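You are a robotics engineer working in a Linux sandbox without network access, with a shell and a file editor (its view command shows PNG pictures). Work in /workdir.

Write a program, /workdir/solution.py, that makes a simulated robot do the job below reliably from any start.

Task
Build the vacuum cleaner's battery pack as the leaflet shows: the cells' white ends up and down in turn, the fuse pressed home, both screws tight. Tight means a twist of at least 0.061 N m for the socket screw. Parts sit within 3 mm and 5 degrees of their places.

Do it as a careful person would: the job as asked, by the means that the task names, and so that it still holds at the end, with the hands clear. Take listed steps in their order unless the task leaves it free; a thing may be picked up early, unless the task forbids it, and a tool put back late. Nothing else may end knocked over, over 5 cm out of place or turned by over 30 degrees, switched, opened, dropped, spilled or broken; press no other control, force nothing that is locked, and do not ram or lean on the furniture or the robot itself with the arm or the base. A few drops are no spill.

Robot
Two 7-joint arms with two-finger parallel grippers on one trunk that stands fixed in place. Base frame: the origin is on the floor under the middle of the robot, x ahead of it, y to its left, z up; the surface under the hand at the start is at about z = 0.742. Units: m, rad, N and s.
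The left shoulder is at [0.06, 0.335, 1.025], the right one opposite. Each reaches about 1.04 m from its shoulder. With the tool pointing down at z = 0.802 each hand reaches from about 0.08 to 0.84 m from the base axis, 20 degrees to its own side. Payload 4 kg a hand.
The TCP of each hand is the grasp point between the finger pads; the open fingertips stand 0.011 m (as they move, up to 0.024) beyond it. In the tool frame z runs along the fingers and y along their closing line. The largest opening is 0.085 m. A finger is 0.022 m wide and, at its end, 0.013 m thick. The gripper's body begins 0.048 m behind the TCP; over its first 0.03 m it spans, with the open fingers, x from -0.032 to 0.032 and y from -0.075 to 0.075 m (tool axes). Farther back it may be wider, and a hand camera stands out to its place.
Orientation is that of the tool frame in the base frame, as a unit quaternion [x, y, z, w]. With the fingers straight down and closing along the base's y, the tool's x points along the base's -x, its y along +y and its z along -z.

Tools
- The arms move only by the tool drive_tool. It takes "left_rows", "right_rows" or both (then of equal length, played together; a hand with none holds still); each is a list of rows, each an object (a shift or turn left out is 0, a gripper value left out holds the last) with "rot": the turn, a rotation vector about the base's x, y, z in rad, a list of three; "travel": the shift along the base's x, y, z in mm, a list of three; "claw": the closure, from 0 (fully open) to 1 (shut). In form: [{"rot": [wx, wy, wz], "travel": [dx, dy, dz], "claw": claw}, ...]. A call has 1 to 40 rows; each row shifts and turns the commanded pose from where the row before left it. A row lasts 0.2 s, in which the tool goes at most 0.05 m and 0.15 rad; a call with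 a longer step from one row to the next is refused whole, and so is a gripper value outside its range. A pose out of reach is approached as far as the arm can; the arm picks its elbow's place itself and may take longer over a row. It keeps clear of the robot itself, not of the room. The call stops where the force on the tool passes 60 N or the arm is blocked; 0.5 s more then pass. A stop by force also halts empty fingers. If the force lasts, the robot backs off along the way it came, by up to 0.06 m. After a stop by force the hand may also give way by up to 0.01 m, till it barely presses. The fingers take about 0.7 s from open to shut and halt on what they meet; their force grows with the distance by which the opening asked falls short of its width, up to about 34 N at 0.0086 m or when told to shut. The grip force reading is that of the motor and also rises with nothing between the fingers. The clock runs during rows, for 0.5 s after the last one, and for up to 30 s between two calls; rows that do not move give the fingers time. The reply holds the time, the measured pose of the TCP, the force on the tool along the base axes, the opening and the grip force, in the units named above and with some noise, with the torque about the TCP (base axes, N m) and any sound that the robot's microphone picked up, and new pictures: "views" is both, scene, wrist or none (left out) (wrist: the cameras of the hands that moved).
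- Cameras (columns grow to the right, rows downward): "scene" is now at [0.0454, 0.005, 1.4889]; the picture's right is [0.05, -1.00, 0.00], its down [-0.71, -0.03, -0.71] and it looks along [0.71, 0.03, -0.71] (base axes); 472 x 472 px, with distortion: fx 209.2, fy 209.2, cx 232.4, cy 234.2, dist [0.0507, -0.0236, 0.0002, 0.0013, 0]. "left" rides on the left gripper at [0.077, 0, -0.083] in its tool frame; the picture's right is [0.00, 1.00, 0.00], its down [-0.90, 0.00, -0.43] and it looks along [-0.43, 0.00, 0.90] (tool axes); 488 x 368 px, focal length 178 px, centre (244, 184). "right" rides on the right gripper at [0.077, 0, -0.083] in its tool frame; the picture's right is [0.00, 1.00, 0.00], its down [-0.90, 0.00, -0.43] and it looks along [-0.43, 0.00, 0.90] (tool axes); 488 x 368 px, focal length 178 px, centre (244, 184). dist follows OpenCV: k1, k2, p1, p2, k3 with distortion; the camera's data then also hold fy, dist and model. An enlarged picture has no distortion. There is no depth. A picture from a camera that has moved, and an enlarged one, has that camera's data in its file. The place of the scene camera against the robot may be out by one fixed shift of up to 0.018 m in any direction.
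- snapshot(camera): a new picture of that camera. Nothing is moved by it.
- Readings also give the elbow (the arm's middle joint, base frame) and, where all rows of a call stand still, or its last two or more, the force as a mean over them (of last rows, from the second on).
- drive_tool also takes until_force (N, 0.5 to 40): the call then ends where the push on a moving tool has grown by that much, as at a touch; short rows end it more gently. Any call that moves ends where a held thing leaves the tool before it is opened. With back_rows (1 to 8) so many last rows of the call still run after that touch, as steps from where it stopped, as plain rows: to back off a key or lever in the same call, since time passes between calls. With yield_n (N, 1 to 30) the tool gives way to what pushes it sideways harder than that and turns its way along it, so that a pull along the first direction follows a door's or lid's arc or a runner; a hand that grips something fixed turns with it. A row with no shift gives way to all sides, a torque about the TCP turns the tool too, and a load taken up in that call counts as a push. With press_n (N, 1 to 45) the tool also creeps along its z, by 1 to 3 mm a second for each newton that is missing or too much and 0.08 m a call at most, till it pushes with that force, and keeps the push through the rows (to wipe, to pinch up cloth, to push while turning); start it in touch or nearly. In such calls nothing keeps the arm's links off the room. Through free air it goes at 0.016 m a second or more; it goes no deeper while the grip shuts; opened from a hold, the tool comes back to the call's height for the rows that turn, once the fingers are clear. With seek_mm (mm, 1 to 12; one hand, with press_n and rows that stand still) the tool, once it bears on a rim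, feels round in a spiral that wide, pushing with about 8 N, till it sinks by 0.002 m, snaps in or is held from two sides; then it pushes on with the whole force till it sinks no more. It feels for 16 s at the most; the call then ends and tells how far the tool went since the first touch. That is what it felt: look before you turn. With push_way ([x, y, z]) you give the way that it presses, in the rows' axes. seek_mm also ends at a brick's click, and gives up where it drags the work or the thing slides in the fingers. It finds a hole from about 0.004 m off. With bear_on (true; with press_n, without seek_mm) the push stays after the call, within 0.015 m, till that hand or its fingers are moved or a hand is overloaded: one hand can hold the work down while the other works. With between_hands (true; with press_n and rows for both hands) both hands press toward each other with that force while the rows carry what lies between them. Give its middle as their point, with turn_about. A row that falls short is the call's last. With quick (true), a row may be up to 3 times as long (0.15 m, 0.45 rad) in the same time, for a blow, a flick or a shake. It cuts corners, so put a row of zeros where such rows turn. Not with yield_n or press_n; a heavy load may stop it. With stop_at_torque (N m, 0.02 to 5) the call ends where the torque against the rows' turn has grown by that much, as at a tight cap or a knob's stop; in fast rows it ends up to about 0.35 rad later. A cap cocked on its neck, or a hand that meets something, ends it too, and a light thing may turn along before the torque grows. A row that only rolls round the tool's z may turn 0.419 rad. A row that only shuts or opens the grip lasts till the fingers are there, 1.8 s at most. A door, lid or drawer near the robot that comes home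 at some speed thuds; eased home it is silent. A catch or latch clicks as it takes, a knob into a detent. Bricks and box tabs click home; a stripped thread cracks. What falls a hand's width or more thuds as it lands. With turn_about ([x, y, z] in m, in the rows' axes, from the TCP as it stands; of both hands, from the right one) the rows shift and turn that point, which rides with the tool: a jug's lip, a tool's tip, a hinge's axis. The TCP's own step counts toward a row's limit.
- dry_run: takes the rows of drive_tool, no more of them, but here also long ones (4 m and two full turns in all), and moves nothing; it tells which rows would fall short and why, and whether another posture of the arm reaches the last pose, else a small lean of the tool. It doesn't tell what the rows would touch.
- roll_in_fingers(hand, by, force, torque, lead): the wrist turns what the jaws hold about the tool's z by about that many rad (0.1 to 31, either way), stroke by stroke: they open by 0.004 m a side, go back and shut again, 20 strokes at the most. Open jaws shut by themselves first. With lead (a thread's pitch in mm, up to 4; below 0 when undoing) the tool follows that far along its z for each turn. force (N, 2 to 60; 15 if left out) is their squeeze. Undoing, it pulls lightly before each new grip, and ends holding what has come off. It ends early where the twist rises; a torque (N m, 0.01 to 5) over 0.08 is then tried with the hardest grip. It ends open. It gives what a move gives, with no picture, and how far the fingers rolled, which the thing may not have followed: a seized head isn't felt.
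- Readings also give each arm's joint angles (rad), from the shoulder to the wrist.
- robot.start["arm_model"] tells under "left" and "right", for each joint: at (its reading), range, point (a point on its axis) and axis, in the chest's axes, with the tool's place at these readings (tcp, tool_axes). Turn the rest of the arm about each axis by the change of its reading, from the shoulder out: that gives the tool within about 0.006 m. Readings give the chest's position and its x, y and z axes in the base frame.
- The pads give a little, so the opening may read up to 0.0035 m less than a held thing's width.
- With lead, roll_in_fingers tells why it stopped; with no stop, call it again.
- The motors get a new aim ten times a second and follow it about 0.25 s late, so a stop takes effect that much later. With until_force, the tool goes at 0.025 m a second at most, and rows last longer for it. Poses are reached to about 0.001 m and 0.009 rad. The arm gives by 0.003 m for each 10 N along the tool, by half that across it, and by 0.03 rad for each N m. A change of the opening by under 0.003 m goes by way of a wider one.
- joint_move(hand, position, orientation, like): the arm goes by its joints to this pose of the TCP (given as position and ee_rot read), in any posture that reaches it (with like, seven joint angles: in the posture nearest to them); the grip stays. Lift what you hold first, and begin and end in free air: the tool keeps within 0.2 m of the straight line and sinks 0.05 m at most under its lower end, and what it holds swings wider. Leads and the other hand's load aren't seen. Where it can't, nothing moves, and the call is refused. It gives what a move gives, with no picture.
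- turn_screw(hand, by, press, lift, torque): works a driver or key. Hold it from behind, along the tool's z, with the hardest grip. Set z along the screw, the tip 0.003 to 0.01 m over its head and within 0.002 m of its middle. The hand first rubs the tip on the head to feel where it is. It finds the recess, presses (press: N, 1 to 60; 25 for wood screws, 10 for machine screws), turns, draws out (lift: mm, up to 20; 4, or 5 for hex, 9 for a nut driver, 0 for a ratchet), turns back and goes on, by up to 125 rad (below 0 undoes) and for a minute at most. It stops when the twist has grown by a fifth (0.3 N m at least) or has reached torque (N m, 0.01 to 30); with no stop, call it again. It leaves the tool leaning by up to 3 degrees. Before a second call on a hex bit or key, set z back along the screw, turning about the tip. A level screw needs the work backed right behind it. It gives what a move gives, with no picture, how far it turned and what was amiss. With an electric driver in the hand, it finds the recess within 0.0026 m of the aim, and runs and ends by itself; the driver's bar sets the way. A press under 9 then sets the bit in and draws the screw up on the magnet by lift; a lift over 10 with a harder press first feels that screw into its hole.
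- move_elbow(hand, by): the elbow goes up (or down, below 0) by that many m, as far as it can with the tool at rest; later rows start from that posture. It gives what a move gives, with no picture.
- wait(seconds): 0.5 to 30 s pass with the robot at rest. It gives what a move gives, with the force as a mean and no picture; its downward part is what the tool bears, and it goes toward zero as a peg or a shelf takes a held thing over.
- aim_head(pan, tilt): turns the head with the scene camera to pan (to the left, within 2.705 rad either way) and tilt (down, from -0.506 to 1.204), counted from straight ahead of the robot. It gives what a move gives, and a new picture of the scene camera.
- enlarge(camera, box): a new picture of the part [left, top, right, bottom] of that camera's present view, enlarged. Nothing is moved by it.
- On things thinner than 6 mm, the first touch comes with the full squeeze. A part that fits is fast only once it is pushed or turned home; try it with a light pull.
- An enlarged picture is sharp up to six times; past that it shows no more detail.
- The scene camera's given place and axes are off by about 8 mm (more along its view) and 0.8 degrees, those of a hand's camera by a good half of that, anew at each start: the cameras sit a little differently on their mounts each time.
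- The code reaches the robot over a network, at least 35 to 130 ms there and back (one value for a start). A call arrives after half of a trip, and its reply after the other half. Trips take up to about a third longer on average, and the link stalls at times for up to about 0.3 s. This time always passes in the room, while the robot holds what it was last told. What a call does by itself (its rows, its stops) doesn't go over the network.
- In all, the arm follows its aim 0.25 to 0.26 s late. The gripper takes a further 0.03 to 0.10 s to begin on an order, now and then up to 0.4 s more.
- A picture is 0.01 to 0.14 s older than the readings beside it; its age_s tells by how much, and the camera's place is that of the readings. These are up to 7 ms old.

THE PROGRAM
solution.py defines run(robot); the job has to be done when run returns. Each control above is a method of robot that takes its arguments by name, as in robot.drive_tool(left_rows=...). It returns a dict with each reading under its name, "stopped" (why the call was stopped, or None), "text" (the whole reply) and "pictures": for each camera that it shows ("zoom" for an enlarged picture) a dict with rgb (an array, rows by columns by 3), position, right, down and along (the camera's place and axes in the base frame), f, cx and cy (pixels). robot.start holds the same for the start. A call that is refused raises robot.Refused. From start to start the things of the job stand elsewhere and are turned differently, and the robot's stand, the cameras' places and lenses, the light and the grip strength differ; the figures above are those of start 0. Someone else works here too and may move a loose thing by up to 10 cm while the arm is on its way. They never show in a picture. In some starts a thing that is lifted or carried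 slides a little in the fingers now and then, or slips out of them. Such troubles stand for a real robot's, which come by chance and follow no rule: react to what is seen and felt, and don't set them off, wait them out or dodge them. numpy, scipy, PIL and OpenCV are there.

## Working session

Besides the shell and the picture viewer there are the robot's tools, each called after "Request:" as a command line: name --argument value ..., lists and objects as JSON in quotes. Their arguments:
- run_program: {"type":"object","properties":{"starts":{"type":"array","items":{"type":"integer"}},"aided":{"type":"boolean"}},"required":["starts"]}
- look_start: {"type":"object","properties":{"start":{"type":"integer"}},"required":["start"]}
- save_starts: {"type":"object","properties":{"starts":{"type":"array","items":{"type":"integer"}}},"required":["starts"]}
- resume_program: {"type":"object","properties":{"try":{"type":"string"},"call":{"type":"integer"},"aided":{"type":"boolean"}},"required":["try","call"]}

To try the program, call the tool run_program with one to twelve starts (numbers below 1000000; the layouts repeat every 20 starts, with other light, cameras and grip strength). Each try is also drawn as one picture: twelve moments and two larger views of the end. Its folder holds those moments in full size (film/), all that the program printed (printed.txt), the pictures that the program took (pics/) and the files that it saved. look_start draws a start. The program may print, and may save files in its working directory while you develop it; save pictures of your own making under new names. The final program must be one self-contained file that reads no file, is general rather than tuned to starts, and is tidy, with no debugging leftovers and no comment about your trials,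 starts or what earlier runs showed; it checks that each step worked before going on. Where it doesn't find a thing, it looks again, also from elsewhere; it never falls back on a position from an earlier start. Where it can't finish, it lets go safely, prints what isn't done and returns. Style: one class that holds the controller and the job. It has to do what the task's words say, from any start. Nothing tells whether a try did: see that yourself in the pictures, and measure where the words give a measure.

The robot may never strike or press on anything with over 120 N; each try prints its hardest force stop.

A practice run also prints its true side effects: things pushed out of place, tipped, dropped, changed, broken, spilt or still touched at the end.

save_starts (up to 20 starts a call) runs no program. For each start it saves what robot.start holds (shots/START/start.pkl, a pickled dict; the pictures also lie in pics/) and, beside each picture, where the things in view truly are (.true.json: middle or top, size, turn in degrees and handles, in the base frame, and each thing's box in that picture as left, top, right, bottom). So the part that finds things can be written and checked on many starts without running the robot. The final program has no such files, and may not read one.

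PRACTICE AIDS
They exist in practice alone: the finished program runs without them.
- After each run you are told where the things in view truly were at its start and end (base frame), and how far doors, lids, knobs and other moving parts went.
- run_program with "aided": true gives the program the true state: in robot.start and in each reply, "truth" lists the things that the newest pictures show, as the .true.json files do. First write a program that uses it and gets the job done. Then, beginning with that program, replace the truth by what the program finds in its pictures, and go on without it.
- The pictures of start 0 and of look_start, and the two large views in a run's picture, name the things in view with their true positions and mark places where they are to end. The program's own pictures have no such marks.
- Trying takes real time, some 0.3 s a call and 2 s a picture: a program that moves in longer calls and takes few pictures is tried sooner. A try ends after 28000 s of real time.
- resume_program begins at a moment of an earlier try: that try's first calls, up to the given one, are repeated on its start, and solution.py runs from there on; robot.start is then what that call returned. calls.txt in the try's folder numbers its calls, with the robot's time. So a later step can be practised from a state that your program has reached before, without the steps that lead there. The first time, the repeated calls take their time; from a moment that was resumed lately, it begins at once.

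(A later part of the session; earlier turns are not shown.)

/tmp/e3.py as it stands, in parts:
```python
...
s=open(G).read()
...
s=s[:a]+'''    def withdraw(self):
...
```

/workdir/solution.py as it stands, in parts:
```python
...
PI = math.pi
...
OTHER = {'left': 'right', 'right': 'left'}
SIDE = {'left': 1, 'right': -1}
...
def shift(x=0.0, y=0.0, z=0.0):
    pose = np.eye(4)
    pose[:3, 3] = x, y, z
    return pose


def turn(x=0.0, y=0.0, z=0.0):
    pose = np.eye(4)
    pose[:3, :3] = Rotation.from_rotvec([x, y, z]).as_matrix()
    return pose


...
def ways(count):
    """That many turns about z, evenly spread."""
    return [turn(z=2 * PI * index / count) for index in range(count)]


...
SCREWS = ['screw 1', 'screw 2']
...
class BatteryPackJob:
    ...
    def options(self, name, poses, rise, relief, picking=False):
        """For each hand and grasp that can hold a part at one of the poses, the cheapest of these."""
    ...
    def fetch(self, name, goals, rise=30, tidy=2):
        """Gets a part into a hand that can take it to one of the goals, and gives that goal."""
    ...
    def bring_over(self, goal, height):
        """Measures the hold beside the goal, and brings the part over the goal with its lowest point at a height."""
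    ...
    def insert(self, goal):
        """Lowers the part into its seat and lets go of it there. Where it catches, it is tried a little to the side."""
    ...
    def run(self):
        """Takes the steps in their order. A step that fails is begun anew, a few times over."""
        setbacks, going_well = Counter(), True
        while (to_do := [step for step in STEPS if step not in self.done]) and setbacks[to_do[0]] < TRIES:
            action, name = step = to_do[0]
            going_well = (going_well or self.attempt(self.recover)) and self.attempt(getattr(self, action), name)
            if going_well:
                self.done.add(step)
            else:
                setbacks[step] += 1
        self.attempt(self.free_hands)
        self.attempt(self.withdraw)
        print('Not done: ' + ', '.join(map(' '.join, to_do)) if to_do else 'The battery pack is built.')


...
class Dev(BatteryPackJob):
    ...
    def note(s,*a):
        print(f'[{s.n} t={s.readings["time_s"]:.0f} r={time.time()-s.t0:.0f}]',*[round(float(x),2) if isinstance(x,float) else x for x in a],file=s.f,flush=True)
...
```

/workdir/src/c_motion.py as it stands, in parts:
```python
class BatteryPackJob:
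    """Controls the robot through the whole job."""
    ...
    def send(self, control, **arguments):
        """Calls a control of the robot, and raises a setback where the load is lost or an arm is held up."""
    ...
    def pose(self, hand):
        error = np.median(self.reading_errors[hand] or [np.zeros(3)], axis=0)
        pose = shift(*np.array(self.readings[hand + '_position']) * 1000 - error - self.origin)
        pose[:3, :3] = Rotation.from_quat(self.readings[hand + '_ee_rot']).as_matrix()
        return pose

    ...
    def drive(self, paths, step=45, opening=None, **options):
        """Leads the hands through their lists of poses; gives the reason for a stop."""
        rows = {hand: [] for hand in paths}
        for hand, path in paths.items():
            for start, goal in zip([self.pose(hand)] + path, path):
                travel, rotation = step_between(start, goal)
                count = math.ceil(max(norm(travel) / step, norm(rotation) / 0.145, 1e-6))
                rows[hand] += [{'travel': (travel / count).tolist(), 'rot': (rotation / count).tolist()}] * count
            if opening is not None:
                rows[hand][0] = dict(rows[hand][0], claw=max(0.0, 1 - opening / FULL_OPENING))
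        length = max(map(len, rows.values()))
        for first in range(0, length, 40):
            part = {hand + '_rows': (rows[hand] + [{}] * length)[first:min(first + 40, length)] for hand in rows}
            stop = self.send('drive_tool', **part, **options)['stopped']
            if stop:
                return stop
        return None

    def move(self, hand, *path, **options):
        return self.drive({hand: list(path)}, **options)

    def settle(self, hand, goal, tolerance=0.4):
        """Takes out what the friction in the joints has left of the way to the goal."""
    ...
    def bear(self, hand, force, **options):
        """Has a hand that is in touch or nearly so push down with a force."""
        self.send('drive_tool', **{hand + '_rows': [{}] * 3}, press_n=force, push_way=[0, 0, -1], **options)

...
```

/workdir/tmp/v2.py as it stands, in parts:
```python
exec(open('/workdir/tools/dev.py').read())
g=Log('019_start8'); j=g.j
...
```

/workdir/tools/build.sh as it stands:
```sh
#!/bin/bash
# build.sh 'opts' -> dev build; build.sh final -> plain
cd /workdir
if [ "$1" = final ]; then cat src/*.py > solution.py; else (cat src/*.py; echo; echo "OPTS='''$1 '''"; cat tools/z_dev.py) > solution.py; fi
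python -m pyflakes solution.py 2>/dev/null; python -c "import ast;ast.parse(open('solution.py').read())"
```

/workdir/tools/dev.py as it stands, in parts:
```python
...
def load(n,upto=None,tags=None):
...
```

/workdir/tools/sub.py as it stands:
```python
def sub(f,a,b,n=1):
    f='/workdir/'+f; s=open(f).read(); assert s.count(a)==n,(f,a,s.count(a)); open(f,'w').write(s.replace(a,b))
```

```bash
cd /workdir; for s in 6 11; do echo == $s; sed -n '/STEP tighten screw 1/,$p' runs/021_start$s/log.txt | grep -E "TURN|TEXT|over|SETBACK|STEP|EXP|RECOVER" | cut -c1-330 | head -48; done
```

```text
== 6
[631 t=1008 r=1447] STEP tighten screw 1
[657 t=1114 r=1781]   TURN 0.0 the bit has found no recess [0.0, -0.01, 0.0] [-0.7, -0.5, 0.4] -0.51
[657 t=1114 r=1781]   TEXT turn_screw the bit has found no recess 
[657 t=1114 r=1781]   over -4.21 [-0.7, -0.5, 0.4]
[669 t=1197 r=2118]   TURN 5.6 None [0.0, -0.01, 0.0] [-0.4, 0.6, -0.3] 3.04
[669 t=1197 r=2118]   over -3.63 [-0.4, 0.6, -0.3]
[682 t=1288 r=2482]   TURN 3.16 None [0.02, -0.03, -0.09] [-0.3, -0.4, -0.1] 3.04
[682 t=1288 r=2482]   over -3.29 [-0.3, -0.4, -0.1]
[695 t=1374 r=2810]   TURN 0.0 the bit has found no recess [0.02, -0.03, 0.03] [-0.3, 0.5, 0.1] -0.37
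[695 t=1374 r=2810]   TEXT turn_screw the bit has found no recess 
[695 t=1374 r=2810]   over -6.99 [-0.3, 0.5, 0.1]
[707 t=1460 r=3161]   TURN 5.78 None [0.0, -0.04, 0.02] [0.0, -0.2, -1.1] 3.04
[707 t=1460 r=3161]   over -4.54 [0.0, -0.2, -1.1]
[720 t=1547 r=3505]   TURN 0.61 the twist has grown [0.02, -0.04, 0.01] [0.2, 0.1, 0.9] 1.7
[720 t=1547 r=3505]   TEXT turn_screw the twist has grown 
[720 t=1547 r=3505]   over -11.69 [0.2, 0.1, 0.9]
[721 t=1548 r=3512] STEP tighten screw 2
[732 t=1580 r=3561]   TURN 0.0 no touch within 4 cm [-0.05, -0.01, 0.04] [-0.1, -0.3, 0.4] -1.54
[732 t=1580 r=3561]   TEXT turn_screw no touch within 4 cm 
[732 t=1580 r=3561]   over -79.63 [-0.1, -0.3, 0.4]
[744 t=1610 r=3602]   TURN 0.0 no touch within 4 cm [-0.02, -0.01, 0.03] [0.1, -0.5, -0.6] -1.56
[744 t=1610 r=3602]   TEXT turn_screw no touch within 4 cm 
[744 t=1610 r=3602]   over -78.99 [0.1, -0.5, -0.6]
[756 t=1639 r=3643]   TURN 0.0 no touch within 4 cm [0.0, -0.04, 0.02] [0.7, -0.4, -0.8] -1.55
[756 t=1639 r=3643]   TEXT turn_screw no touch within 4 cm 
[756 t=1639 r=3643]   over -78.77 [0.7, -0.4, -0.8]
[768 t=1669 r=3686]   TURN 0.0 no touch within 4 cm [-0.02, -0.01, 0.01] [0.0, -0.5, -1.1] -1.59
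[768 t=1669 r=3686]   TEXT turn_screw no touch within 4 cm 
[768 t=1669 r=3686]   over -79.0 [0.0, -0.5, -1.1]
[780 t=1699 r=3726]   TURN 0.0 no touch within 4 cm [-0.02, 0.01, 0.01] [-0.4, 0.9, -1.0] -1.59
[780 t=1699 r=3726]   TEXT turn_screw no touch within 4 cm 
[780 t=1699 r=3726]   over -78.68 [-0.4, 0.9, -1.0]
[792 t=1728 r=3767]   TURN 0.0 no touch within 4 cm [0.0, -0.01, 0.02] [0.1, -0.5, 0.7] -1.62
[792 t=1728 r=3767]   TEXT turn_screw no touch within 4 cm 
[792 t=1728 r=3767]   over -77.27 [0.1, -0.5, 0.7]
[804 t=1757 r=3808]   TURN 0.0 no touch within 4 cm [-0.01, -0.03, 0.01] [0.2, 0.8, -0.7] -1.63
[804 t=1757 r=3808]   TEXT turn_screw no touch within 4 cm 
[804 t=1757 r=3808]   over -78.23 [0.2, 0.8, -0.7]
[805 t=1760 r=3811] SETBACK the screw 2 does not get tight
[805 t=1760 r=3811] RECOVER ('driver', 'left', 5)
[808 t=1763 r=3815] STEP stow driver
[822 t=1786 r=3845]   over -0.38 [-1.0, 1.6, 4.5]
[836 t=1808 r=3873] STEP tighten screw 2
[857 t=1854 r=3932]   TURN 0.0 no touch within 4 cm [-0.1, -0.02, -0.01] [0.3, -0.9, -0.1] -2.16
[857 t=1854 r=3932]   TEXT turn_screw no touch within 4 cm 
[857 t=1854 r=3932]   over -78.07 [0.3, -0.9, -0.1]
[869 t=1912 r=4013]   TURN 0.1 the twist has grown [0.02, 0.03, -0.02] [1.4, -0.2, -0.2] 1.28
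[869 t=1912 r=4013]   TEXT turn_screw the twist has grown 
== 11
[640 t=982 r=1394] STEP tighten screw 1
[660 t=1071 r=1623]   TURN 0.0 the bit has found no recess [-0.01, -0.01, 0.01] [0.0, -0.3, 1.0] -0.0
[660 t=1071 r=1623]   TEXT turn_screw the bit has found no recess 
[660 t=1071 r=1623]   over -4.12 [0.0, -0.3, 1.0]
[672 t=1150 r=1833]   TURN 0.0 the bit has found no recess [0.0, 0.0, -0.03] [-0.4, 0.3, 0.1] -0.3
[672 t=1150 r=1833]   TEXT turn_screw the bit has found no recess 
[672 t=1150 r=1833]   over -4.63 [-0.4, 0.3, 0.1]
[684 t=1228 r=2085]   TURN 0.0 the bit has found no recess [-0.03, 0.02, 0.03] [0.1, 0.3, -0.4] -0.02
[684 t=1228 r=2085]   TEXT turn_screw the bit has found no recess 
[684 t=1228 r=2085]   over -5.93 [0.1, 0.3, -0.4]
[696 t=1307 r=2340]   TURN 0.89 the bit has found no recess [0.02, 0.0, 0.02] [-0.4, -0.2, -0.5] 2.06
[696 t=1307 r=2340]   TEXT turn_screw the bit has found no recess 
[696 t=1307 r=2340]   over -5.34 [-0.4, -0.2, -0.5]
[708 t=1390 r=2624]   TURN 0.0 the bit has found no recess [0.0, 0.01, 0.0] [0.4, 0.2, -1.3] -0.04
[708 t=1390 r=2624]   TEXT turn_screw the bit has found no recess 
[708 t=1390 r=2624]   over -13.54 [0.4, 0.2, -1.3]
[718 t=1468 r=2847]   TURN 0.0 the bit has found no recess [-0.03, 0.13, -0.05] [-1.2, -0.2, 2.3] -0.09
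[718 t=1468 r=2847]   TEXT turn_screw the bit has found no recess 
[718 t=1468 r=2847]   over -9.03 [-1.2, -0.2, 2.3]
[730 t=1547 r=3091]   TURN 0.0 the bit has found no recess [-0.06, 0.07, -0.01] [-0.6, -0.4, 1.0] -0.06
[730 t=1547 r=3091]   TEXT turn_screw the bit has found no recess 
[730 t=1547 r=3091]   over -6.33 [-0.6, -0.4, 1.0]
[731 t=1548 r=3095] SETBACK the screw 1 does not get tight
[731 t=1548 r=3095] RECOVER ('driver', 'right', 4)
[734 t=1551 r=3098] STEP stow driver
[746 t=1571 r=3126]   over 37.76 [0.8, -1.4, 2.9]
[747 t=1579 r=3138]   TEXT drive_tool stopped in row 3 (right hand): it sank and bears again, or is held from two sides; the commanded pose is now the measured one 
[748 t=1580 r=3139]   over -0.31 [-0.8, -0.7, 5.6]
[762 t=1600 r=3163] STEP tighten screw 1
[785 t=1694 r=3410]   TURN 0.0 the bit has found no recess [0.01, -0.03, -0.01] [0.5, 0.7, 0.8] -0.02
[785 t=1694 r=3410]   TEXT turn_screw the bit has found no recess 
[785 t=1694 r=3410]   over -6.81 [0.5, 0.7, 0.8]
[797 t=1779 r=3702]   TURN 2.29 None [0.0, 0.01, 0.0] [1.0, 0.0, -1.0] -2.68
[797 t=1779 r=3702]   over -5.11 [1.0, 0.0, -1.0]
[808 t=1850 r=3917]   TURN 6.84 the twist has grown [-0.14, 0.03, 0.04] [0.8, 0.1, 1.2] 1.8
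[808 t=1850 r=3917]   TEXT turn_screw the twist has grown 
[808 t=1850 r=3917]   over -11.41 [0.8, 0.1, 1.2]
[809 t=1851 r=3921] STEP tighten screw 2
[820 t=1932 r=4065]   TURN 0.0 the bit has found no recess [0.0, -0.01, 0.0] [0.1, -0.4, -0.6] 1.04
[820 t=1932 r=4065]   TEXT turn_screw the bit has found no recess 
[820 t=1932 r=4065]   over -4.51 [0.1, -0.4, -0.6]
[832 t=2031 r=4263]   TURN 3.67 None [-0.01, -0.02, -0.03] [0.6, 0.6, -1.1] -3.04
[832 t=2031 r=4263]   over -2.84 [0.6, 0.6, -1.1]
[844 t=2113 r=4439]   TURN 3.51 None [-0.01, 0.01, -0.02] [0.5, 0.1, 0.0] -3.04
[844 t=2113 r=4439]   over -3.95 [0.5, 0.1, 0.0]
[856 t=2202 r=4638]   TURN 3.68 None [-0.01, 0.01, 0.0] [-0.4, -0.3, -0.3] -3.03
[856 t=2202 r=4638]   over -5.13 [-0.4, -0.3, -0.3]
[868 t=2297 r=4855]   TURN 3.51 None [0.04, 0.01, 0.0] [0.4, -0.7, 0.0] -3.03
```

```bash
cd /workdir && for s in 6 11 3 9; do echo == $s; sed -n '/STEP tighten screw 1/,$p' runs/021_start$s/log.txt | grep -E "fit [0-9]+ (pick|measure_hold)|TURN|grip|plan" | awk '/measure_hold/{k=$1; if(k==last) next; last=k} {print}' | sed 's/ r=[0-9]*//; s/measure_hold driver/MH/' | cut -c1-140 | head -14; done; cat exp/e5.py | head -70
```

```text
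== 6
[631 t=1008]   plan driver 6.51 left 5 left 5 ()
[635 t=1020]   fit 134 pick driver q=0.68 d [-1.7  1.6  0. ] [-0.  -0.1  3.5] err [-0.2  0.8 -0.5] foot 0.0 tilt 0.1/1
[635 t=1020]   fit 135 pick driver q=0.67 d [-1.7  1.6  0. ] [-0.  -0.1 -6.9] err [-0.2  0.8 -0.5] foot 0.0 tilt 0.1/1
[635 t=1020]   fit 136 pick driver q=0.60 d [-2.2  1.7 -0. ] [-0. -0. -3.] err [-0.8  0.9 -0.5] foot 0.0 tilt 0.0/1
[644 t=1032]   grip driver left 23.3 [1.3, -0.1, 0.7]
[650 t=1040]   fit 137 MH q=0.69 d [-0.1 -0.1 -0.2] [-0.4  0.9 -0.2] err [ 0.4 -0.3 -0.3] foot 1.3 tilt 5.9/5
[657 t=1114]   TURN 0.0 the bit has found no recess [0.0, -0.01, 0.0] [-0.7, -0.5, 0.4] -0.51
[658 t=1115]   plan driver -0.08 left 5 left 5 ()
[662 t=1119]   fit 144 MH q=0.70 d [-0.3 -0.1  0.4] [0.3 0.1 0.1] err [ 0.5  0.1 -0.2] foot 0.3 tilt 0.7/2
[669 t=1197]   TURN 5.6 None [0.0, -0.01, 0.0] [-0.4, 0.6, -0.3] 3.04
[670 t=1198]   plan driver -0.08 left 5 left 5 ()
[675 t=1210]   fit 151 MH q=0.70 d [ 0.1  0.1 -0.1] [ 0.  -0.  -0.2] err [-0.1  0.4 -0.5] foot 0.0 tilt 0.2/1
[682 t=1288]   TURN 3.16 None [0.02, -0.03, -0.09] [-0.3, -0.4, -0.1] 3.04
[683 t=1289]   plan driver -0.08 left 5 left 5 ()
== 11
[640 t=982]   plan driver 1.55 right 4 right 4 ()
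[643 t=987]   fit 140 pick driver q=0.49 d [-0.4  2.8  0. ] [-0.   0.   1.7] err [-0.8  1.3 -0.5] foot 0.0 tilt 0.0/1
[643 t=987]   fit 141 pick driver q=0.50 d [-0.5  2.8  0. ] [ -0.    0.  -12.8] err [-0.8  1.3 -0.5] foot 0.0 tilt 0.0/1
[643 t=987]   fit 142 pick driver q=0.62 d [-0.1  1.6  0. ] [-0.  -0.  13.6] err [-0.4  0.  -0.5] foot 0.0 tilt 0.0/1
[650 t=996]   grip driver right 23.1 [-0.7, 0.3, 0.5]
[655 t=1001]   fit 143 MH q=0.70 d [-0.5  0.2 -0.1] [ 0.1  2.  -0.3] err [-0.   0.5 -0.1] foot 0.4 tilt 1.8/1
[660 t=1071]   TURN 0.0 the bit has found no recess [-0.01, -0.01, 0.01] [0.0, -0.3, 1.0] -0.0
[661 t=1072]   plan driver 1.82 right 4 right 4 ()
[665 t=1078]   fit 150 MH q=0.71 d [-0.   0.1 -0.1] [-0.2 -0.2 -0. ] err [-0.1  0.   0.1] foot 0.6 tilt 0.2/1
[672 t=1150]   TURN 0.0 the bit has found no recess [0.0, 0.0, -0.03] [-0.4, 0.3, 0.1] -0.3
[673 t=1151]   plan driver 1.82 right 4 right 4 ()
[677 t=1156]   fit 157 MH q=0.73 d [-0.   0.   0.2] [-0.   0.   0.1] err [ 0.2 -0.1 -0.5] foot 0.0 tilt 0.1/0
[684 t=1228]   TURN 0.0 the bit has found no recess [-0.03, 0.02, 0.03] [0.1, 0.3, -0.4] -0.02
[685 t=1229]   plan driver 1.82 right 4 right 4 ()
== 3
[582 t=911]   plan driver 1.58 right 4 right 4 ()
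[585 t=917]   fit 101 pick driver q=0.70 d [-0.7  2.1  0. ] [-0.   0.   4.2] err [-0.5 -0.6 -0.5] foot 0.0 tilt 0.0/1
[585 t=917]   fit 102 pick driver q=0.62 d [-1.   1.5  0. ] [-0.  -0.   0.8] err [-0.8 -1.3 -0.5] foot 0.0 tilt 0.0/1
[585 t=917]   fit 103 pick driver q=0.61 d [-0.1  0.4  0. ] [-0.  -0.   6.9] err [ 0.2 -2.3 -0.5] foot 0.0 tilt 0.0/1
[594 t=928]   grip driver right 25.0 [1.0, 0.9, -0.3]
[599 t=933]   fit 104 MH q=0.65 d [-0.4  0.5 -0.7] [ 0.6  2.4 -0.5] err [-0.8 -1.1  0.2] foot 0.8 tilt 3.8/3
[605 t=999]   TURN 4.03 None [-0.04, -0.03, -0.02] [-0.3, 0.2, -1.0] -2.57
[606 t=1000]   plan driver 1.86 right 4 right 4 ()
[610 t=1005]   fit 111 MH q=0.64 d [0.1 0.  0.1] [-0.7 -0.  -0.3] err [-0.2 -1.2 -0.1] foot 1.3 tilt 1.5/2
[617 t=1065]   TURN 0.89 the bit has found no recess [0.03, -0.09, -0.01] [0.4, -0.4, -0.7] -2.59
[618 t=1066]   plan driver 1.86 right 4 right 4 ()
[622 t=1070]   fit 118 MH q=0.63 d [-0.1  0.1 -0.1] [-0.   0.3 -0.5] err [-0.5 -1.6 -0.2] foot 1.3 tilt 2.3/3
[629 t=1142]   TURN 0.0 the bit has found no recess [-0.04, -0.01, -0.01] [0.2, -0.4, 1.1] -0.06
[630 t=1144]   plan driver 1.86 right 4 right 4 ()
== 9
[676 t=1033]   plan driver 39.18 right 24 left 13 ()
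[680 t=1047]   fit 119 pick driver q=0.47 d [-1.6  0.5 -0. ] [ -0.   -0.  -16.5] err [-1.  -0.5 -0.5] foot -0.0 tilt 0.0/1
[680 t=1047]   fit 120 pick driver q=0.46 d [-1.6  0.4 -0. ] [ 0.  -0.  12.1] err [-1.  -0.6 -0.5] foot -0.0 tilt 0.0/1
[680 t=1047]   fit 121 pick driver q=0.46 d [-1.6  0.4 -0. ] [-0.  -0.  -2.5] err [-1.  -0.6 -0.5] foot -0.0 tilt 0.0/1
[687 t=1055]   grip driver right 23.5 [0.7, 0.3, 0.3]
[694 t=1064]   fit 122 MH q=0.79 d [-1.1 -0.1  2.4] [ 1.1 -0.  -0.3] err [-0.4  0.8 -0. ] foot 7.4 tilt 35.1/36
[702 t=1076]   grip driver left 23.3 [0.3, -0.7, -0.5]
[709 t=1084]   fit 129 MH q=0.71 d [ 0.2 -0.2 -0.3] [-0.1 -0.3 -0.8] err [0.  0.9 0.6] foot 0.0 tilt 0.4/1
[716 t=1156]   TURN 0.0 the bit has found no recess [0.01, 0.04, 0.02] [0.7, -0.2, -0.1] 0.03
[717 t=1157]   plan driver 0.73 left 13 left 13 ()
[721 t=1162]   fit 136 MH q=0.70 d [-0.1  0.   0.1] [ 0.   0.1 -0.4] err [-0.3  1.   0.1] foot 0.5 tilt 0.3/1
[728 t=1235]   TURN 0.0 the bit has found no recess [0.02, 0.09, 0.01] [-0.3, -1.1, 0.1] 0.15
[729 t=1236]   plan driver 0.73 left 13 left 13 ()
[733 t=1241]   fit 143 MH q=0.71 d [ 0. -0.  0.] [ 0.  -0.1 -0.2] err [-0.4  0.   0.1] foot 0.6 tilt 0.1/1
def get(s,h,name,at,size=150):
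    r=s.zoom(h,at,size,'get '+name); t=r.get('truth',[]); t=t['things'] if isinstance(t,dict) else t
    c=[x for x in t if x['name']==name]
    if not c: return dict(centre=np.array(at)/1000,foot_top_z=[at[2]/1000]*2)
    x=min(c,key=lambda x:np.linalg.norm(np.array(x['centre'])*1000-at)); s.say('   ',len(s.log)-1,{k:v for k,v in x.items() if k not in('box','size')}); return x
def main(s):
    L,R='left','right'; BX,BY=495.5,54.7
    s.go(L,down(500,330,260,PI/2))
    for k,(sx,sy) in enumerate([(432,-76),(392,-83)]):
        s.go(R,down(sx,sy,200,-PI/2))
        G=down(sx,sy,15.5+tip(8.5),-PI/2)
        s.go(R,T(z=15)@G,w=20); s.settle(R,T(z=15)@G,tol=.6,n=2); s.go(R,G,step=8); s.settle(R,G,n=2); s.claw(R,0)
        s.go(R,T(z=130)@G)
        P=down(BX,BY+(-75,75)[k],103+15.5+tip(8.5),-PI/2)
        s.go(R,T(z=25)@P); s.go(R,P,step=8); s.settle(R,P)
        s.go(R,T(z=-14)@P,step=2,until_force=3); s.st(R,'touch')
        if s.pose(R)[2,3]>P[2,3]-6: r=s.call('drive_tool',right_rows=[{}],press_n=4,seek_mm=3); s.st(R,'seek'); s.say(r['text'][-300:].replace('\n',' | '))
        s.claw(R,20); s.go(R,T(z=50)@P)
    s.say('DRIVER')
    s.go(R,down(682,-105,260,-PI/2),w=45)
    G=down(681.5,-104.5,153-42+tip(25),np.radians(-69))
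    s.go(R,T(z=60)@G); s.settle(R,T(z=60)@G,tol=.6); s.go(R,G,step=15); s.settle(R,G); s.claw(R,0); s.st(R,'grip')
    s.go(R,T(z=20)@G,step=8); get(s,R,'hex screwdriver',(s.pose(R)@[0,0,60,1])[:3]); s.st(R,'lift'); s.go(R,T(z=150)@G); get(s,R,'hex screwdriver',(s.pose(R)@[0,0,60,1])[:3]); s.st(R,'lift')
    for k in(0,1):
        P=down(BX,BY+(-75,75)[k],290,-PI/2 if k==0 else -PI/2)
        s.go(R,P); s.settle(R,P); x=get(s,R,'hex screwdriver',(s.pose(R)@[0,0,60,1])[:3]); s.st(R,'over')
        sc=get(s,R,'socket screw',[BX,P[1,3],TAB+100])
        H=s.pose(R); c=np.array(x['centre'])*1000; g=(H@[0,0,5,1])[:3]; zt=x['foot_top_z'][0]*1000
        tp=c+(c-g)*(c[2]-zt)/(g[2]-c[2])*.5; tp[2]=zt
        tgt=np.r_[np.array(sc['centre'][:2])*1000,sc['foot_top_z'][1]*1000+5]
        Q=T(*(tgt-tp))@H; s.go(R,Q,step=10); s.settle(R,Q); s.st(R,'above'); s.zoom(R,tgt,40,'tip')
        for i in range(3):
            r=s.call('turn_screw',hand=R,by=125 if k==0 else 10,press=10,lift=5,torque=0.12); s.say(r['text'][-600:].replace('\n',' | ')); s.st(R,'turned'); get(s,R,'socket screw',tgt,40)
            if r['stopped'] or k: break
        if k==1:
            for j in range(9):
                q7=s.now['right_joint angles'][6]; back=int((q7+2.9)/(PI/3))*PI/3
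                s.go(R,T(z=6)@s.pose(R))
                if back>0: s.call('drive_tool',right_rows=[{'rot':[0,0,back/14]}]*14)
                s.go(R,T(z=-12)@s.pose(R),step=2,until_force=5); s.st(R,'in')
                r=s.call('drive_tool',right_rows=[{'rot':[0,0,-5.236/14]}]*14,press_n=8,stop_at_torque=.1); s.st(R,'stroke'); get(s,R,'socket screw',tgt,40)
                if r['stopped']: break
            if s.now['right_joint angles'][6]>1:
                s.go(R,T(z=6)@s.pose(R)); s.call('drive_tool',right_rows=[{'rot':[0,0,PI/10]}]*10); s.go(R,T(z=-12)@s.pose(R),step=2,until_force=5)
            for j in range(18):
                r=s.call('drive_tool',right_rows=[{'rot':[0,0,-.1]},{},{},{}],press_n=8); s.st(R,'tq'); s.say(r['text'].split('head pan')[1][20:200].replace('\n',' | '))
            get(s,R,'socket screw',tgt,40)
        s.go(R,T(z=30)@s.pose(R))
```

View /workdir/runs/021_start6/film.png

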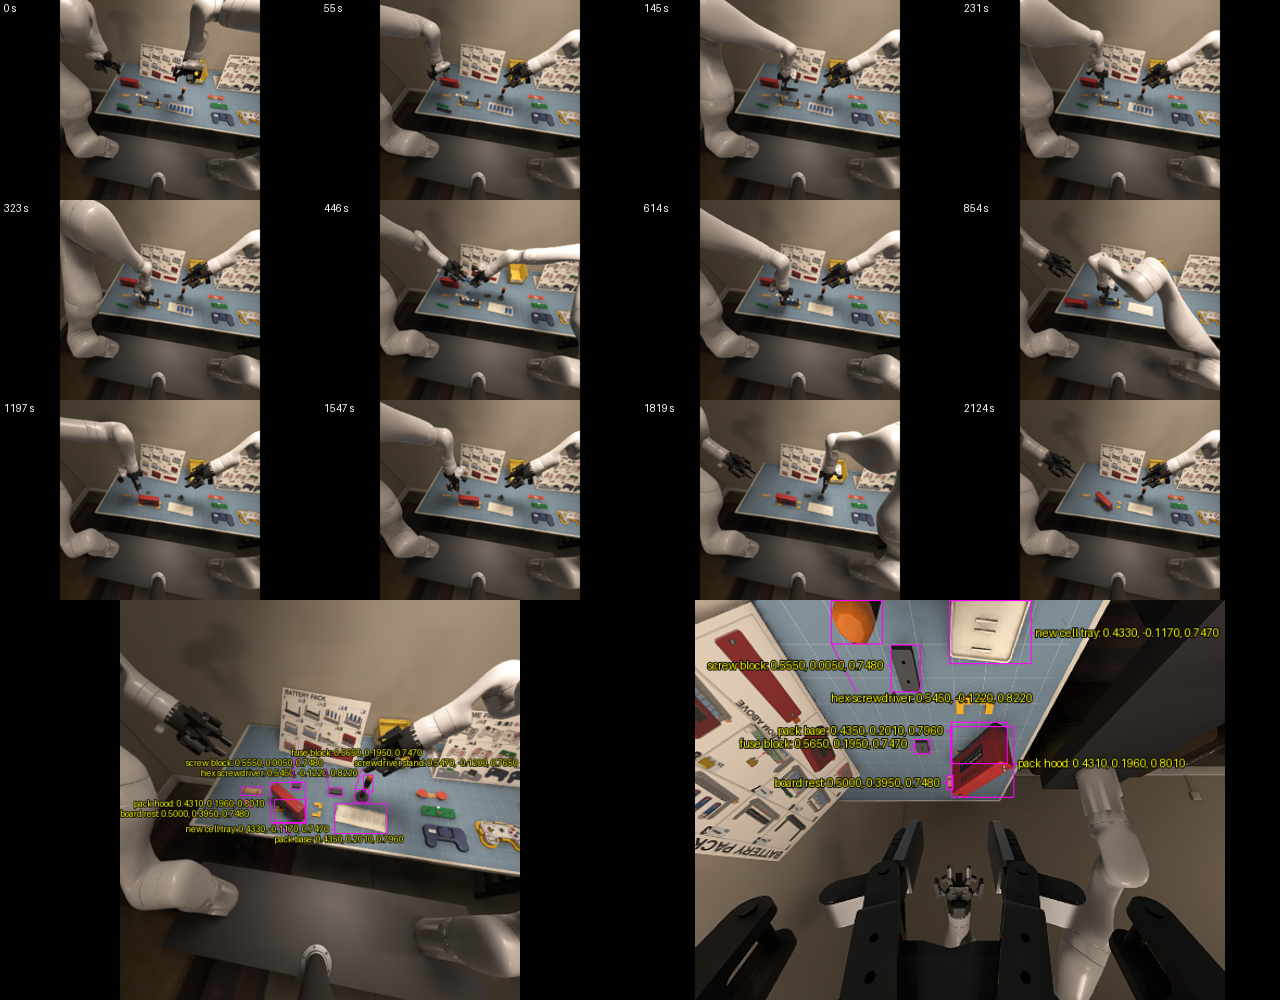

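```bash
cd /workdir && d=$(grep -l "DRIVER" runs/*/printed.txt runs/*/log.txt 2>/dev/null | head -3); echo $d; for f in $d; do sed -n '/DRIVER/,$p' $f | cut -c1-230 | grep -v "^$" | head -120; done
```

```text
(no output)
```

```bash
cd /workdir && ls runs | head -30 | tr '\n' ' '; grep -l "turn_screw" runs/*/calls.txt; cat exp/lib.py | head -60
```

```text
002_start1 003_start0 004_start0 004_start1 004_start2 004_start3 004_start4 004_start5 004_start6 004_start7 004_start8 004_start9 005_start10 005_start11 005_start12 005_start13 005_start14 005_start15 005_start16 005_start17 005_start18 005_start19 006_start8 007_start8 008_start8 009_start8 010_start8 011_start8 012_start8 013_start8 runs/014_start8/calls.txt
runs/015_start8/calls.txt
runs/021_start11/calls.txt
runs/021_start3/calls.txt
runs/021_start6/calls.txt
runs/021_start9/calls.txt
import numpy as np, pickle, math, time, os
from scipy.spatial.transform import Rotation as Rot
np.set_printoptions(precision=1,suppress=True,linewidth=200)
PI=math.pi
def T(x=0,y=0,z=0):
    M=np.eye(4); M[:3,3]=x,y,z; return M
def RV(v):
    M=np.eye(4); M[:3,:3]=Rot.from_rotvec(v).as_matrix(); return M
def RX(a): return RV([a,0,0])
def RY(a): return RV([0,a,0])
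def RZ(a): return RV([0,0,a])
DOWN=RY(PI); inv=np.linalg.inv
TAB=742.
def tip(w): return 24-(w/2-5)**2/108
def down(x,y,z,yaw): return T(x,y,TAB+z)@RZ(yaw)@DOWN
class E:
    def __init__(s,robot):
        s.robot=robot; s.now=dict(robot.start); s.log=[]; s.n=0; s.f=open('out.txt','w')
    def say(s,*a):
        print(f'[{s.n} t={s.now["time_s"]:.0f}]',*a,file=s.f,flush=True)
    def call(s,name,tag='',**kw):
        s.n+=1
        r=getattr(s.robot,name)(**kw)
        s.now.update({k:v for k,v in r.items() if k!='pictures'})
        if r.get('pictures'): s.log.append((tag,name,dict(r)))
        if r.get('stopped'): s.say('STOP',name,r['stopped'])
        return r
    def pose(s,h):
        M=np.eye(4); M[:3,:3]=Rot.from_quat(s.now[h+'_ee_rot']).as_matrix(); M[:3,3]=np.array(s.now[h+'_position'])*1000; return M
    def rows(s,h,path,step=45,rstep=.14):
        P=s.pose(h); rows=[]
        for Q in path:
            d=Q[:3,3]-P[:3,3]; w=Rot.from_matrix(Q[:3,:3]@P[:3,:3].T).as_rotvec()
            n=max(1,math.ceil(np.linalg.norm(d)/step),math.ceil(np.linalg.norm(w)/rstep))
            rows+=[{'travel':(d/n).tolist(),'rot':(w/n).tolist()} for _ in range(n)]; P=Q
        return rows
    def go(s,h,*path,step=45,w=None,**kw):
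        rows=s.rows(h,path,step)
        if w is not None: rows[0]['claw']=min(1,max(0,1-w/85.2))
        for i in range(0,len(rows),40):
            r=s.call('drive_tool',**{h+'_rows':rows[i:i+40]},**kw)
        return r
    def both(s,L,R,step=45):
        a,b=s.rows('left',L,step),s.rows('right',R,step); n=max(len(a),len(b)); a+=[{}]*(n-len(a)); b+=[{}]*(n-len(b))
        for i in range(0,n,40): r=s.call('drive_tool',left_rows=a[i:i+40],right_rows=b[i:i+40])
        return r
    def err(s,h,Q):
        P=s.pose(h); return Q[:3,3]-P[:3,3],Rot.from_matrix(Q[:3,:3]@P[:3,:3].T).as_rotvec()
    def settle(s,h,Q,tol=.35,n=4):
        for i in range(n):
            d,w=s.err(h,Q)
            if np.linalg.norm(d)<tol and np.linalg.norm(w)<.005: break
            s.call('drive_tool',**{h+'_rows':[{'travel':(d*.8).tolist(),'rot':(w*.8).tolist()}]})
        d,w=s.err(h,Q); s.say('settle',h,i,d,w*1000)
    def claw(s,h,w):
        r=s.call('drive_tool',**{h+'_rows':[{'claw':min(1,max(0,1-w/85.2))}]}); s.say('claw',h,w,'->',s.now[h+'_width']*1000,s.now[h+'_finger_force']); return r
    def st(s,h,tag=''):
        P=s.pose(h); s.say(tag,h,P[:3,3]-[0,0,TAB],'F',s.now[h+'_contact_force'],'M',s.now[h+'_torque'],'w',round(s.now[h+'_width']*1000,1),'q',s.now[h+'_joint angles'])
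    def extra(s,r):
        keys=[k+':' for k in s.now]
```

```bash
cd /workdir && for r in 014 015; do echo == $r; sed -n '/DRIVER/,$p' runs/${r}_start8/out.txt | grep -vE "settle|claw" | sed -E "s/'name': //; s/ q \[.*, ([-0-9.]+)\]/ q7 \1/; s/.*head pan, tilt[^|]*\|/   TXT/" | cut -c1-200 | head -90; done
```

```text
== 014
[65 t=590] DRIVER
[67 t=592] truth hex screwdriver [ 682. -105.  -77.]
[77 t=601] grip right [ 681.9 -104.6  133.8] F [-0.3, 0.6, 0.8] M [-0.01, 0.02, -0.03] w 24.4 q7 1.098
[80 t=604]     13 hex screwdriver [0.685, -0.108, 0.953] -69.0 1 [0.881, 1.026]
[86 t=610] above right [495.8 -18.8 252.3] F [-0.7, 1.6, 17.5] M [0.14, 0.16, -0.03] w 23.4 q7 0.77
[87 t=610]     14 socket screw [0.495, -0.021, 0.837] -104.0 0 [0.827, 0.848]
[87 t=610]     14 hex screwdriver [0.496, -0.02, 0.92] -69.0 1 [0.847, 0.993]
[88 t=663] STOP turn_screw the bit has found no recess
   TXT turned: 0.0 | stopped: the bit has found no recess ['stopped', 'text', 'time_s', 'chest position', 'chest axes', 'head pan, tilt', 'turned', 'truth', 'pictures']
[88 t=663] turned right [496.2 -22.3 254.9] F [0.3, 0.1, 5.4] M [-0.06, 0.01, 0.01] w 23.4 q7 2.808
[89 t=663]     15 socket screw [0.496, -0.02, 0.837] 92.0 0 [0.827, 0.848]
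[89 t=663]     15 hex screwdriver [0.495, -0.023, 0.92] 77.0 1 [0.847, 0.993]
[96 t=673] above right [495.7 129.8 250.2] F [0.3, 1.0, 25.8] M [-0.12, 0.16, -0.01] w 23.4 q7 0.45
[97 t=673]     16 socket screw [0.496, 0.13, 0.84] 54.0 0 [0.83, 0.851]
[97 t=673]     16 socket screw [0.496, -0.02, 0.837] 72.0 0 [0.827, 0.848]
[97 t=673]     16 hex screwdriver [0.495, 0.127, 0.923] -67.0 2 [0.85, 0.996]
[98 t=736] STOP turn_screw the bit has found no recess
   TXT turned: 0.0 | stopped: the bit has found no recess ['stopped', 'text', 'time_s', 'chest position', 'chest axes', 'head pan, tilt', 'turned', 'truth', 'pictures']
[98 t=736] turned right [496.1 127.4 239.7] F [1.0, -0.4, -0.8] M [-0.01, 0.0, 0.04] w 23.4 q7 2.087
[99 t=736]     17 socket screw [0.494, 0.131, 0.841] 57.0 0 [0.83, 0.851]
[99 t=736]     17 socket screw [0.495, -0.019, 0.837] 72.0 0 [0.827, 0.848]
[99 t=736]     17 hex screwdriver [0.498, 0.127, 0.914] 26.0 2 [0.841, 0.988]
== 015
[38 t=476] DRIVER
[50 t=489] grip right [ 682.1 -104.4  135.2] F [-1.3, 0.9, 1.2] M [0.04, -0.02, 0.01] w 24.9 q7 1.363
[52 t=491]     0 {'hex screwdriver', 'centre': [0.682, -0.105, 0.842], 'yaw': -76.0, 'tilt': 1, 'foot_top_z': [0.769, 0.915]}
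[52 t=491] lift right [ 681.7 -104.2  154.9] F [0.9, 0.0, 0.6] M [0.03, -0.05, 0.0] w 24.9 q7 1.386
[54 t=492]     1 {'hex screwdriver', 'centre': [0.681, -0.102, 0.971], 'yaw': -77.0, 'tilt': 1, 'foot_top_z': [0.899, 1.044]}
[54 t=492] lift right [ 681.2 -101.9  284.5] F [0.8, 0.0, -0.8] M [0.01, 0.08, 0.0] w 24.9 q7 1.524
[58 t=495]     2 {'hex screwdriver', 'centre': [0.496, -0.021, 0.977], 'yaw': -98.0, 'tilt': 1, 'foot_top_z': [0.904, 1.05]}
[58 t=495] over right [495.4 -20.2 290. ] F [-0.5, -0.6, -1.0] M [-0.03, 0.0, 0.03] w 24.9 q7 0.703
[59 t=495]     3 {'socket screw', 'centre': [0.496, -0.021, 0.841], 'yaw': 46.0, 'tilt': 0, 'foot_top_z': [0.83, 0.851]}
[64 t=500] above right [494.6 -19.6 240.8] F [-0.4, -0.3, -0.2] M [0.0, 0.01, 0.01] w 24.9 q7 0.677
   TXT turned: 12.113
[66 t=561] turned right [494.3 -21.8 237.7] F [0.2, -0.6, -1.6] M [-0.02, 0.02, 0.0] w 24.9 q7 -3.035
[67 t=561]     5 {'socket screw', 'centre': [0.495, -0.02, 0.839], 'yaw': 18.0, 'tilt': 0, 'foot_top_z': [0.828, 0.849]}
   TXT turned: 15.848
[68 t=611] turned right [493.5 -21.3 235.8] F [0.0, -0.4, -1.1] M [0.01, 0.0, 0.0] w 24.9 q7 -2.883
[69 t=611]     6 {'socket screw', 'centre': [0.495, -0.02, 0.837], 'yaw': -149.0, 'tilt': 0, 'foot_top_z': [0.827, 0.848]}
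[70 t=643] STOP turn_screw the twist has grown
   TXT turned: 9.896 | stopped: the twist has grown
[70 t=643] turned right [494.4 -21.7 228.5] F [-0.5, -0.7, 0.3] M [0.03, -0.04, -0.01] w 24.9 q7 -2.375
[71 t=643]     7 {'socket screw', 'centre': [0.495, -0.02, 0.836], 'yaw': 23.0, 'tilt': 0, 'foot_top_z': [0.825, 0.846]}
```

```bash
cd /workdir
cat > /tmp/e4.py <<'EOF'
import sys; sys.path.insert(0,'/workdir/tools')
from sub import sub
sub('src/c_motion.py',"""        rows = {hand: [] for hand in paths}
""","""        rows, sweep = {hand: [] for hand in paths}, 0.44 if options.get('quick') else 0.148
""")
sub('src/c_motion.py',"norm(rotation) / 0.145","norm(rotation) / sweep")
EOF
python /tmp/e4.py
cat > exp/strokes.py <<'EOF'

import os
TRIES=2
def variant():
    for i in range(99):
        try: os.close(os.open(f'/workdir/tmp/lock{i}',os.O_CREAT|os.O_EXCL)); return i
        except FileExistsError: pass
def tighten(s,name):
    if not hasattr(s,'var'): s.var=variant()
    k=SCREWS.index(name); press,back,seek=[[(8,5*PI/3,0),(4,5*PI/3,0)],[(4,5*PI/3,1),(8,5*PI/3,1)],[(12,5*PI/3,0),(8,4.8,0)],[(8,5*PI/3,1),(8,5*PI/3,0)]][s.var%4][k]
    s.note('VARIANT',press,back,seek); head=s.places[name][:2,3]
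    goal=s.fetch('driver',[shift(*head,113)@w for w in ways(8)],3); s.bring_over(goal,125); h=s.load.hand
    twist=lambda: -SIDE[h]*s.readings[h+'_joint angles'][6]
    tip=lambda: (s.pose(h)@s.load.pose)[:3,3]
    def tell(tag,truth=True):
        F,M=s.readings[h+'_contact_force'],s.readings[h+'_torque']; x=''
        if truth:
            t=s.send('snapshot',camera=OTHER[h])['truth']; t=t['things'] if isinstance(t,dict) else t
            for e in t:
                c=np.array(e['centre'])*1000-s.origin
                if e['name']=='socket screw' and norm(c[:2]-head)<20: x+=f" screw {c[:2]-head} top {e['foot_top_z'][1]*1000-742:.0f} yaw {e['yaw']:.0f} tilt {e['tilt']}"
                if e['name']=='hex screwdriver': x+=f" drv foot {e['foot_top_z'][0]*1000-742:.0f} yaw {e['yaw']:.0f} tilt {e['tilt']}"
                if e['name']=='pack hood': x+=f" hood {e['foot_top_z'][1]*1000-742:.0f}/{e['tilt']}"
        s.note('  S',tag,'tip',tip()-np.r_[head,0],f'tw {twist():.2f}',F,M[2],x)
    def spin(tool,angle,rise=0.,n=12):
        axis=shift(*(tool@s.load.pose)[:2,3])
        return [shift(z=rise*a)@axis@turn(z=angle*a)@inv(axis)@tool for a in np.arange(1,n+1)/n]
    def upright(z,at=head):
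        D=s.pose(h)@s.load.pose
        return shift(*at,z)@turn(z=math.atan2(D[1,0],D[0,0]))@inv(s.load.pose)
    def still(n=4): s.send('drive_tool',**{h+'_rows':[{}]*n})
    s.move(h,*spin(s.pose(h),2.62-twist()),quick=True); T=upright(112); s.move(h,T,step=8); s.settle(h,T,0.3); tell('start')
    for stroke in range(11):
        s.bear(h,press); tell('down',stroke==0); z=tip()[2]
        if seek and stroke:
            if z>last+1.2: s.bear(h,press,seek_mm=2); s.bear(h,press); tell('seek',False)
        stop=s.move(h,*spin(s.pose(h),-back,-0.6),press_n=press,push_way=[0,0,-1],stop_at_torque=0.09); last=tip()[2]; tell('stroke '+str(stop)[:40])
        if stop and last<102.5: break
        s.move(h,*spin(s.pose(h),0.04,n=1),shift(z=6)@spin(s.pose(h),0.04,n=1)[0],step=3); T=s.pose(h)
        if s.readings[h+'_contact_force'][2]<-1.5 or stroke in(0,3): still(); tell('lifted')
        T=spin(upright(last+6),back if not stop else round((2.62-twist())/(PI/3)-.3)*PI/3); s.move(h,*T,quick=True); T=shift(z=-2.2)@T[-1]; s.settle(h,T,0.3)
    still(); tell('held',False)
    if k==1:
        for i in range(14):
            if twist()<-2.9: break
            s.move(h,*spin(s.pose(h),-0.08,n=1),press_n=press,push_way=[0,0,-1]); still(5); tell('more')
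            if abs(s.readings[h+'_torque'][2])>0.5: break
    for i in range(3):
        s.move(h,*spin(s.pose(h),0.03,n=1)); still(); tell('back',False)
    for i in range(3):
        s.move(h,shift(z=2.5)@s.pose(h)); still(); tell('up')
    s.move(h,shift(z=15)@s.pose(h),step=5); tell('end')
BatteryPackJob.tighten=tighten
EOF
rm -f tmp/lock*; tools/build.sh "skip=['lower carrier','cell 1','cell 2','cell 3','cell 4','cell 5','cell 6','upper carrier','board','fuse','stow']"; cat exp/strokes.py >> solution.py; python -m pyflakes solution.py; sed -i 's/        self.attempt(self.free_hands)$/        return/' solution.py
```

```text
python3.13: No module named pyflakes
```

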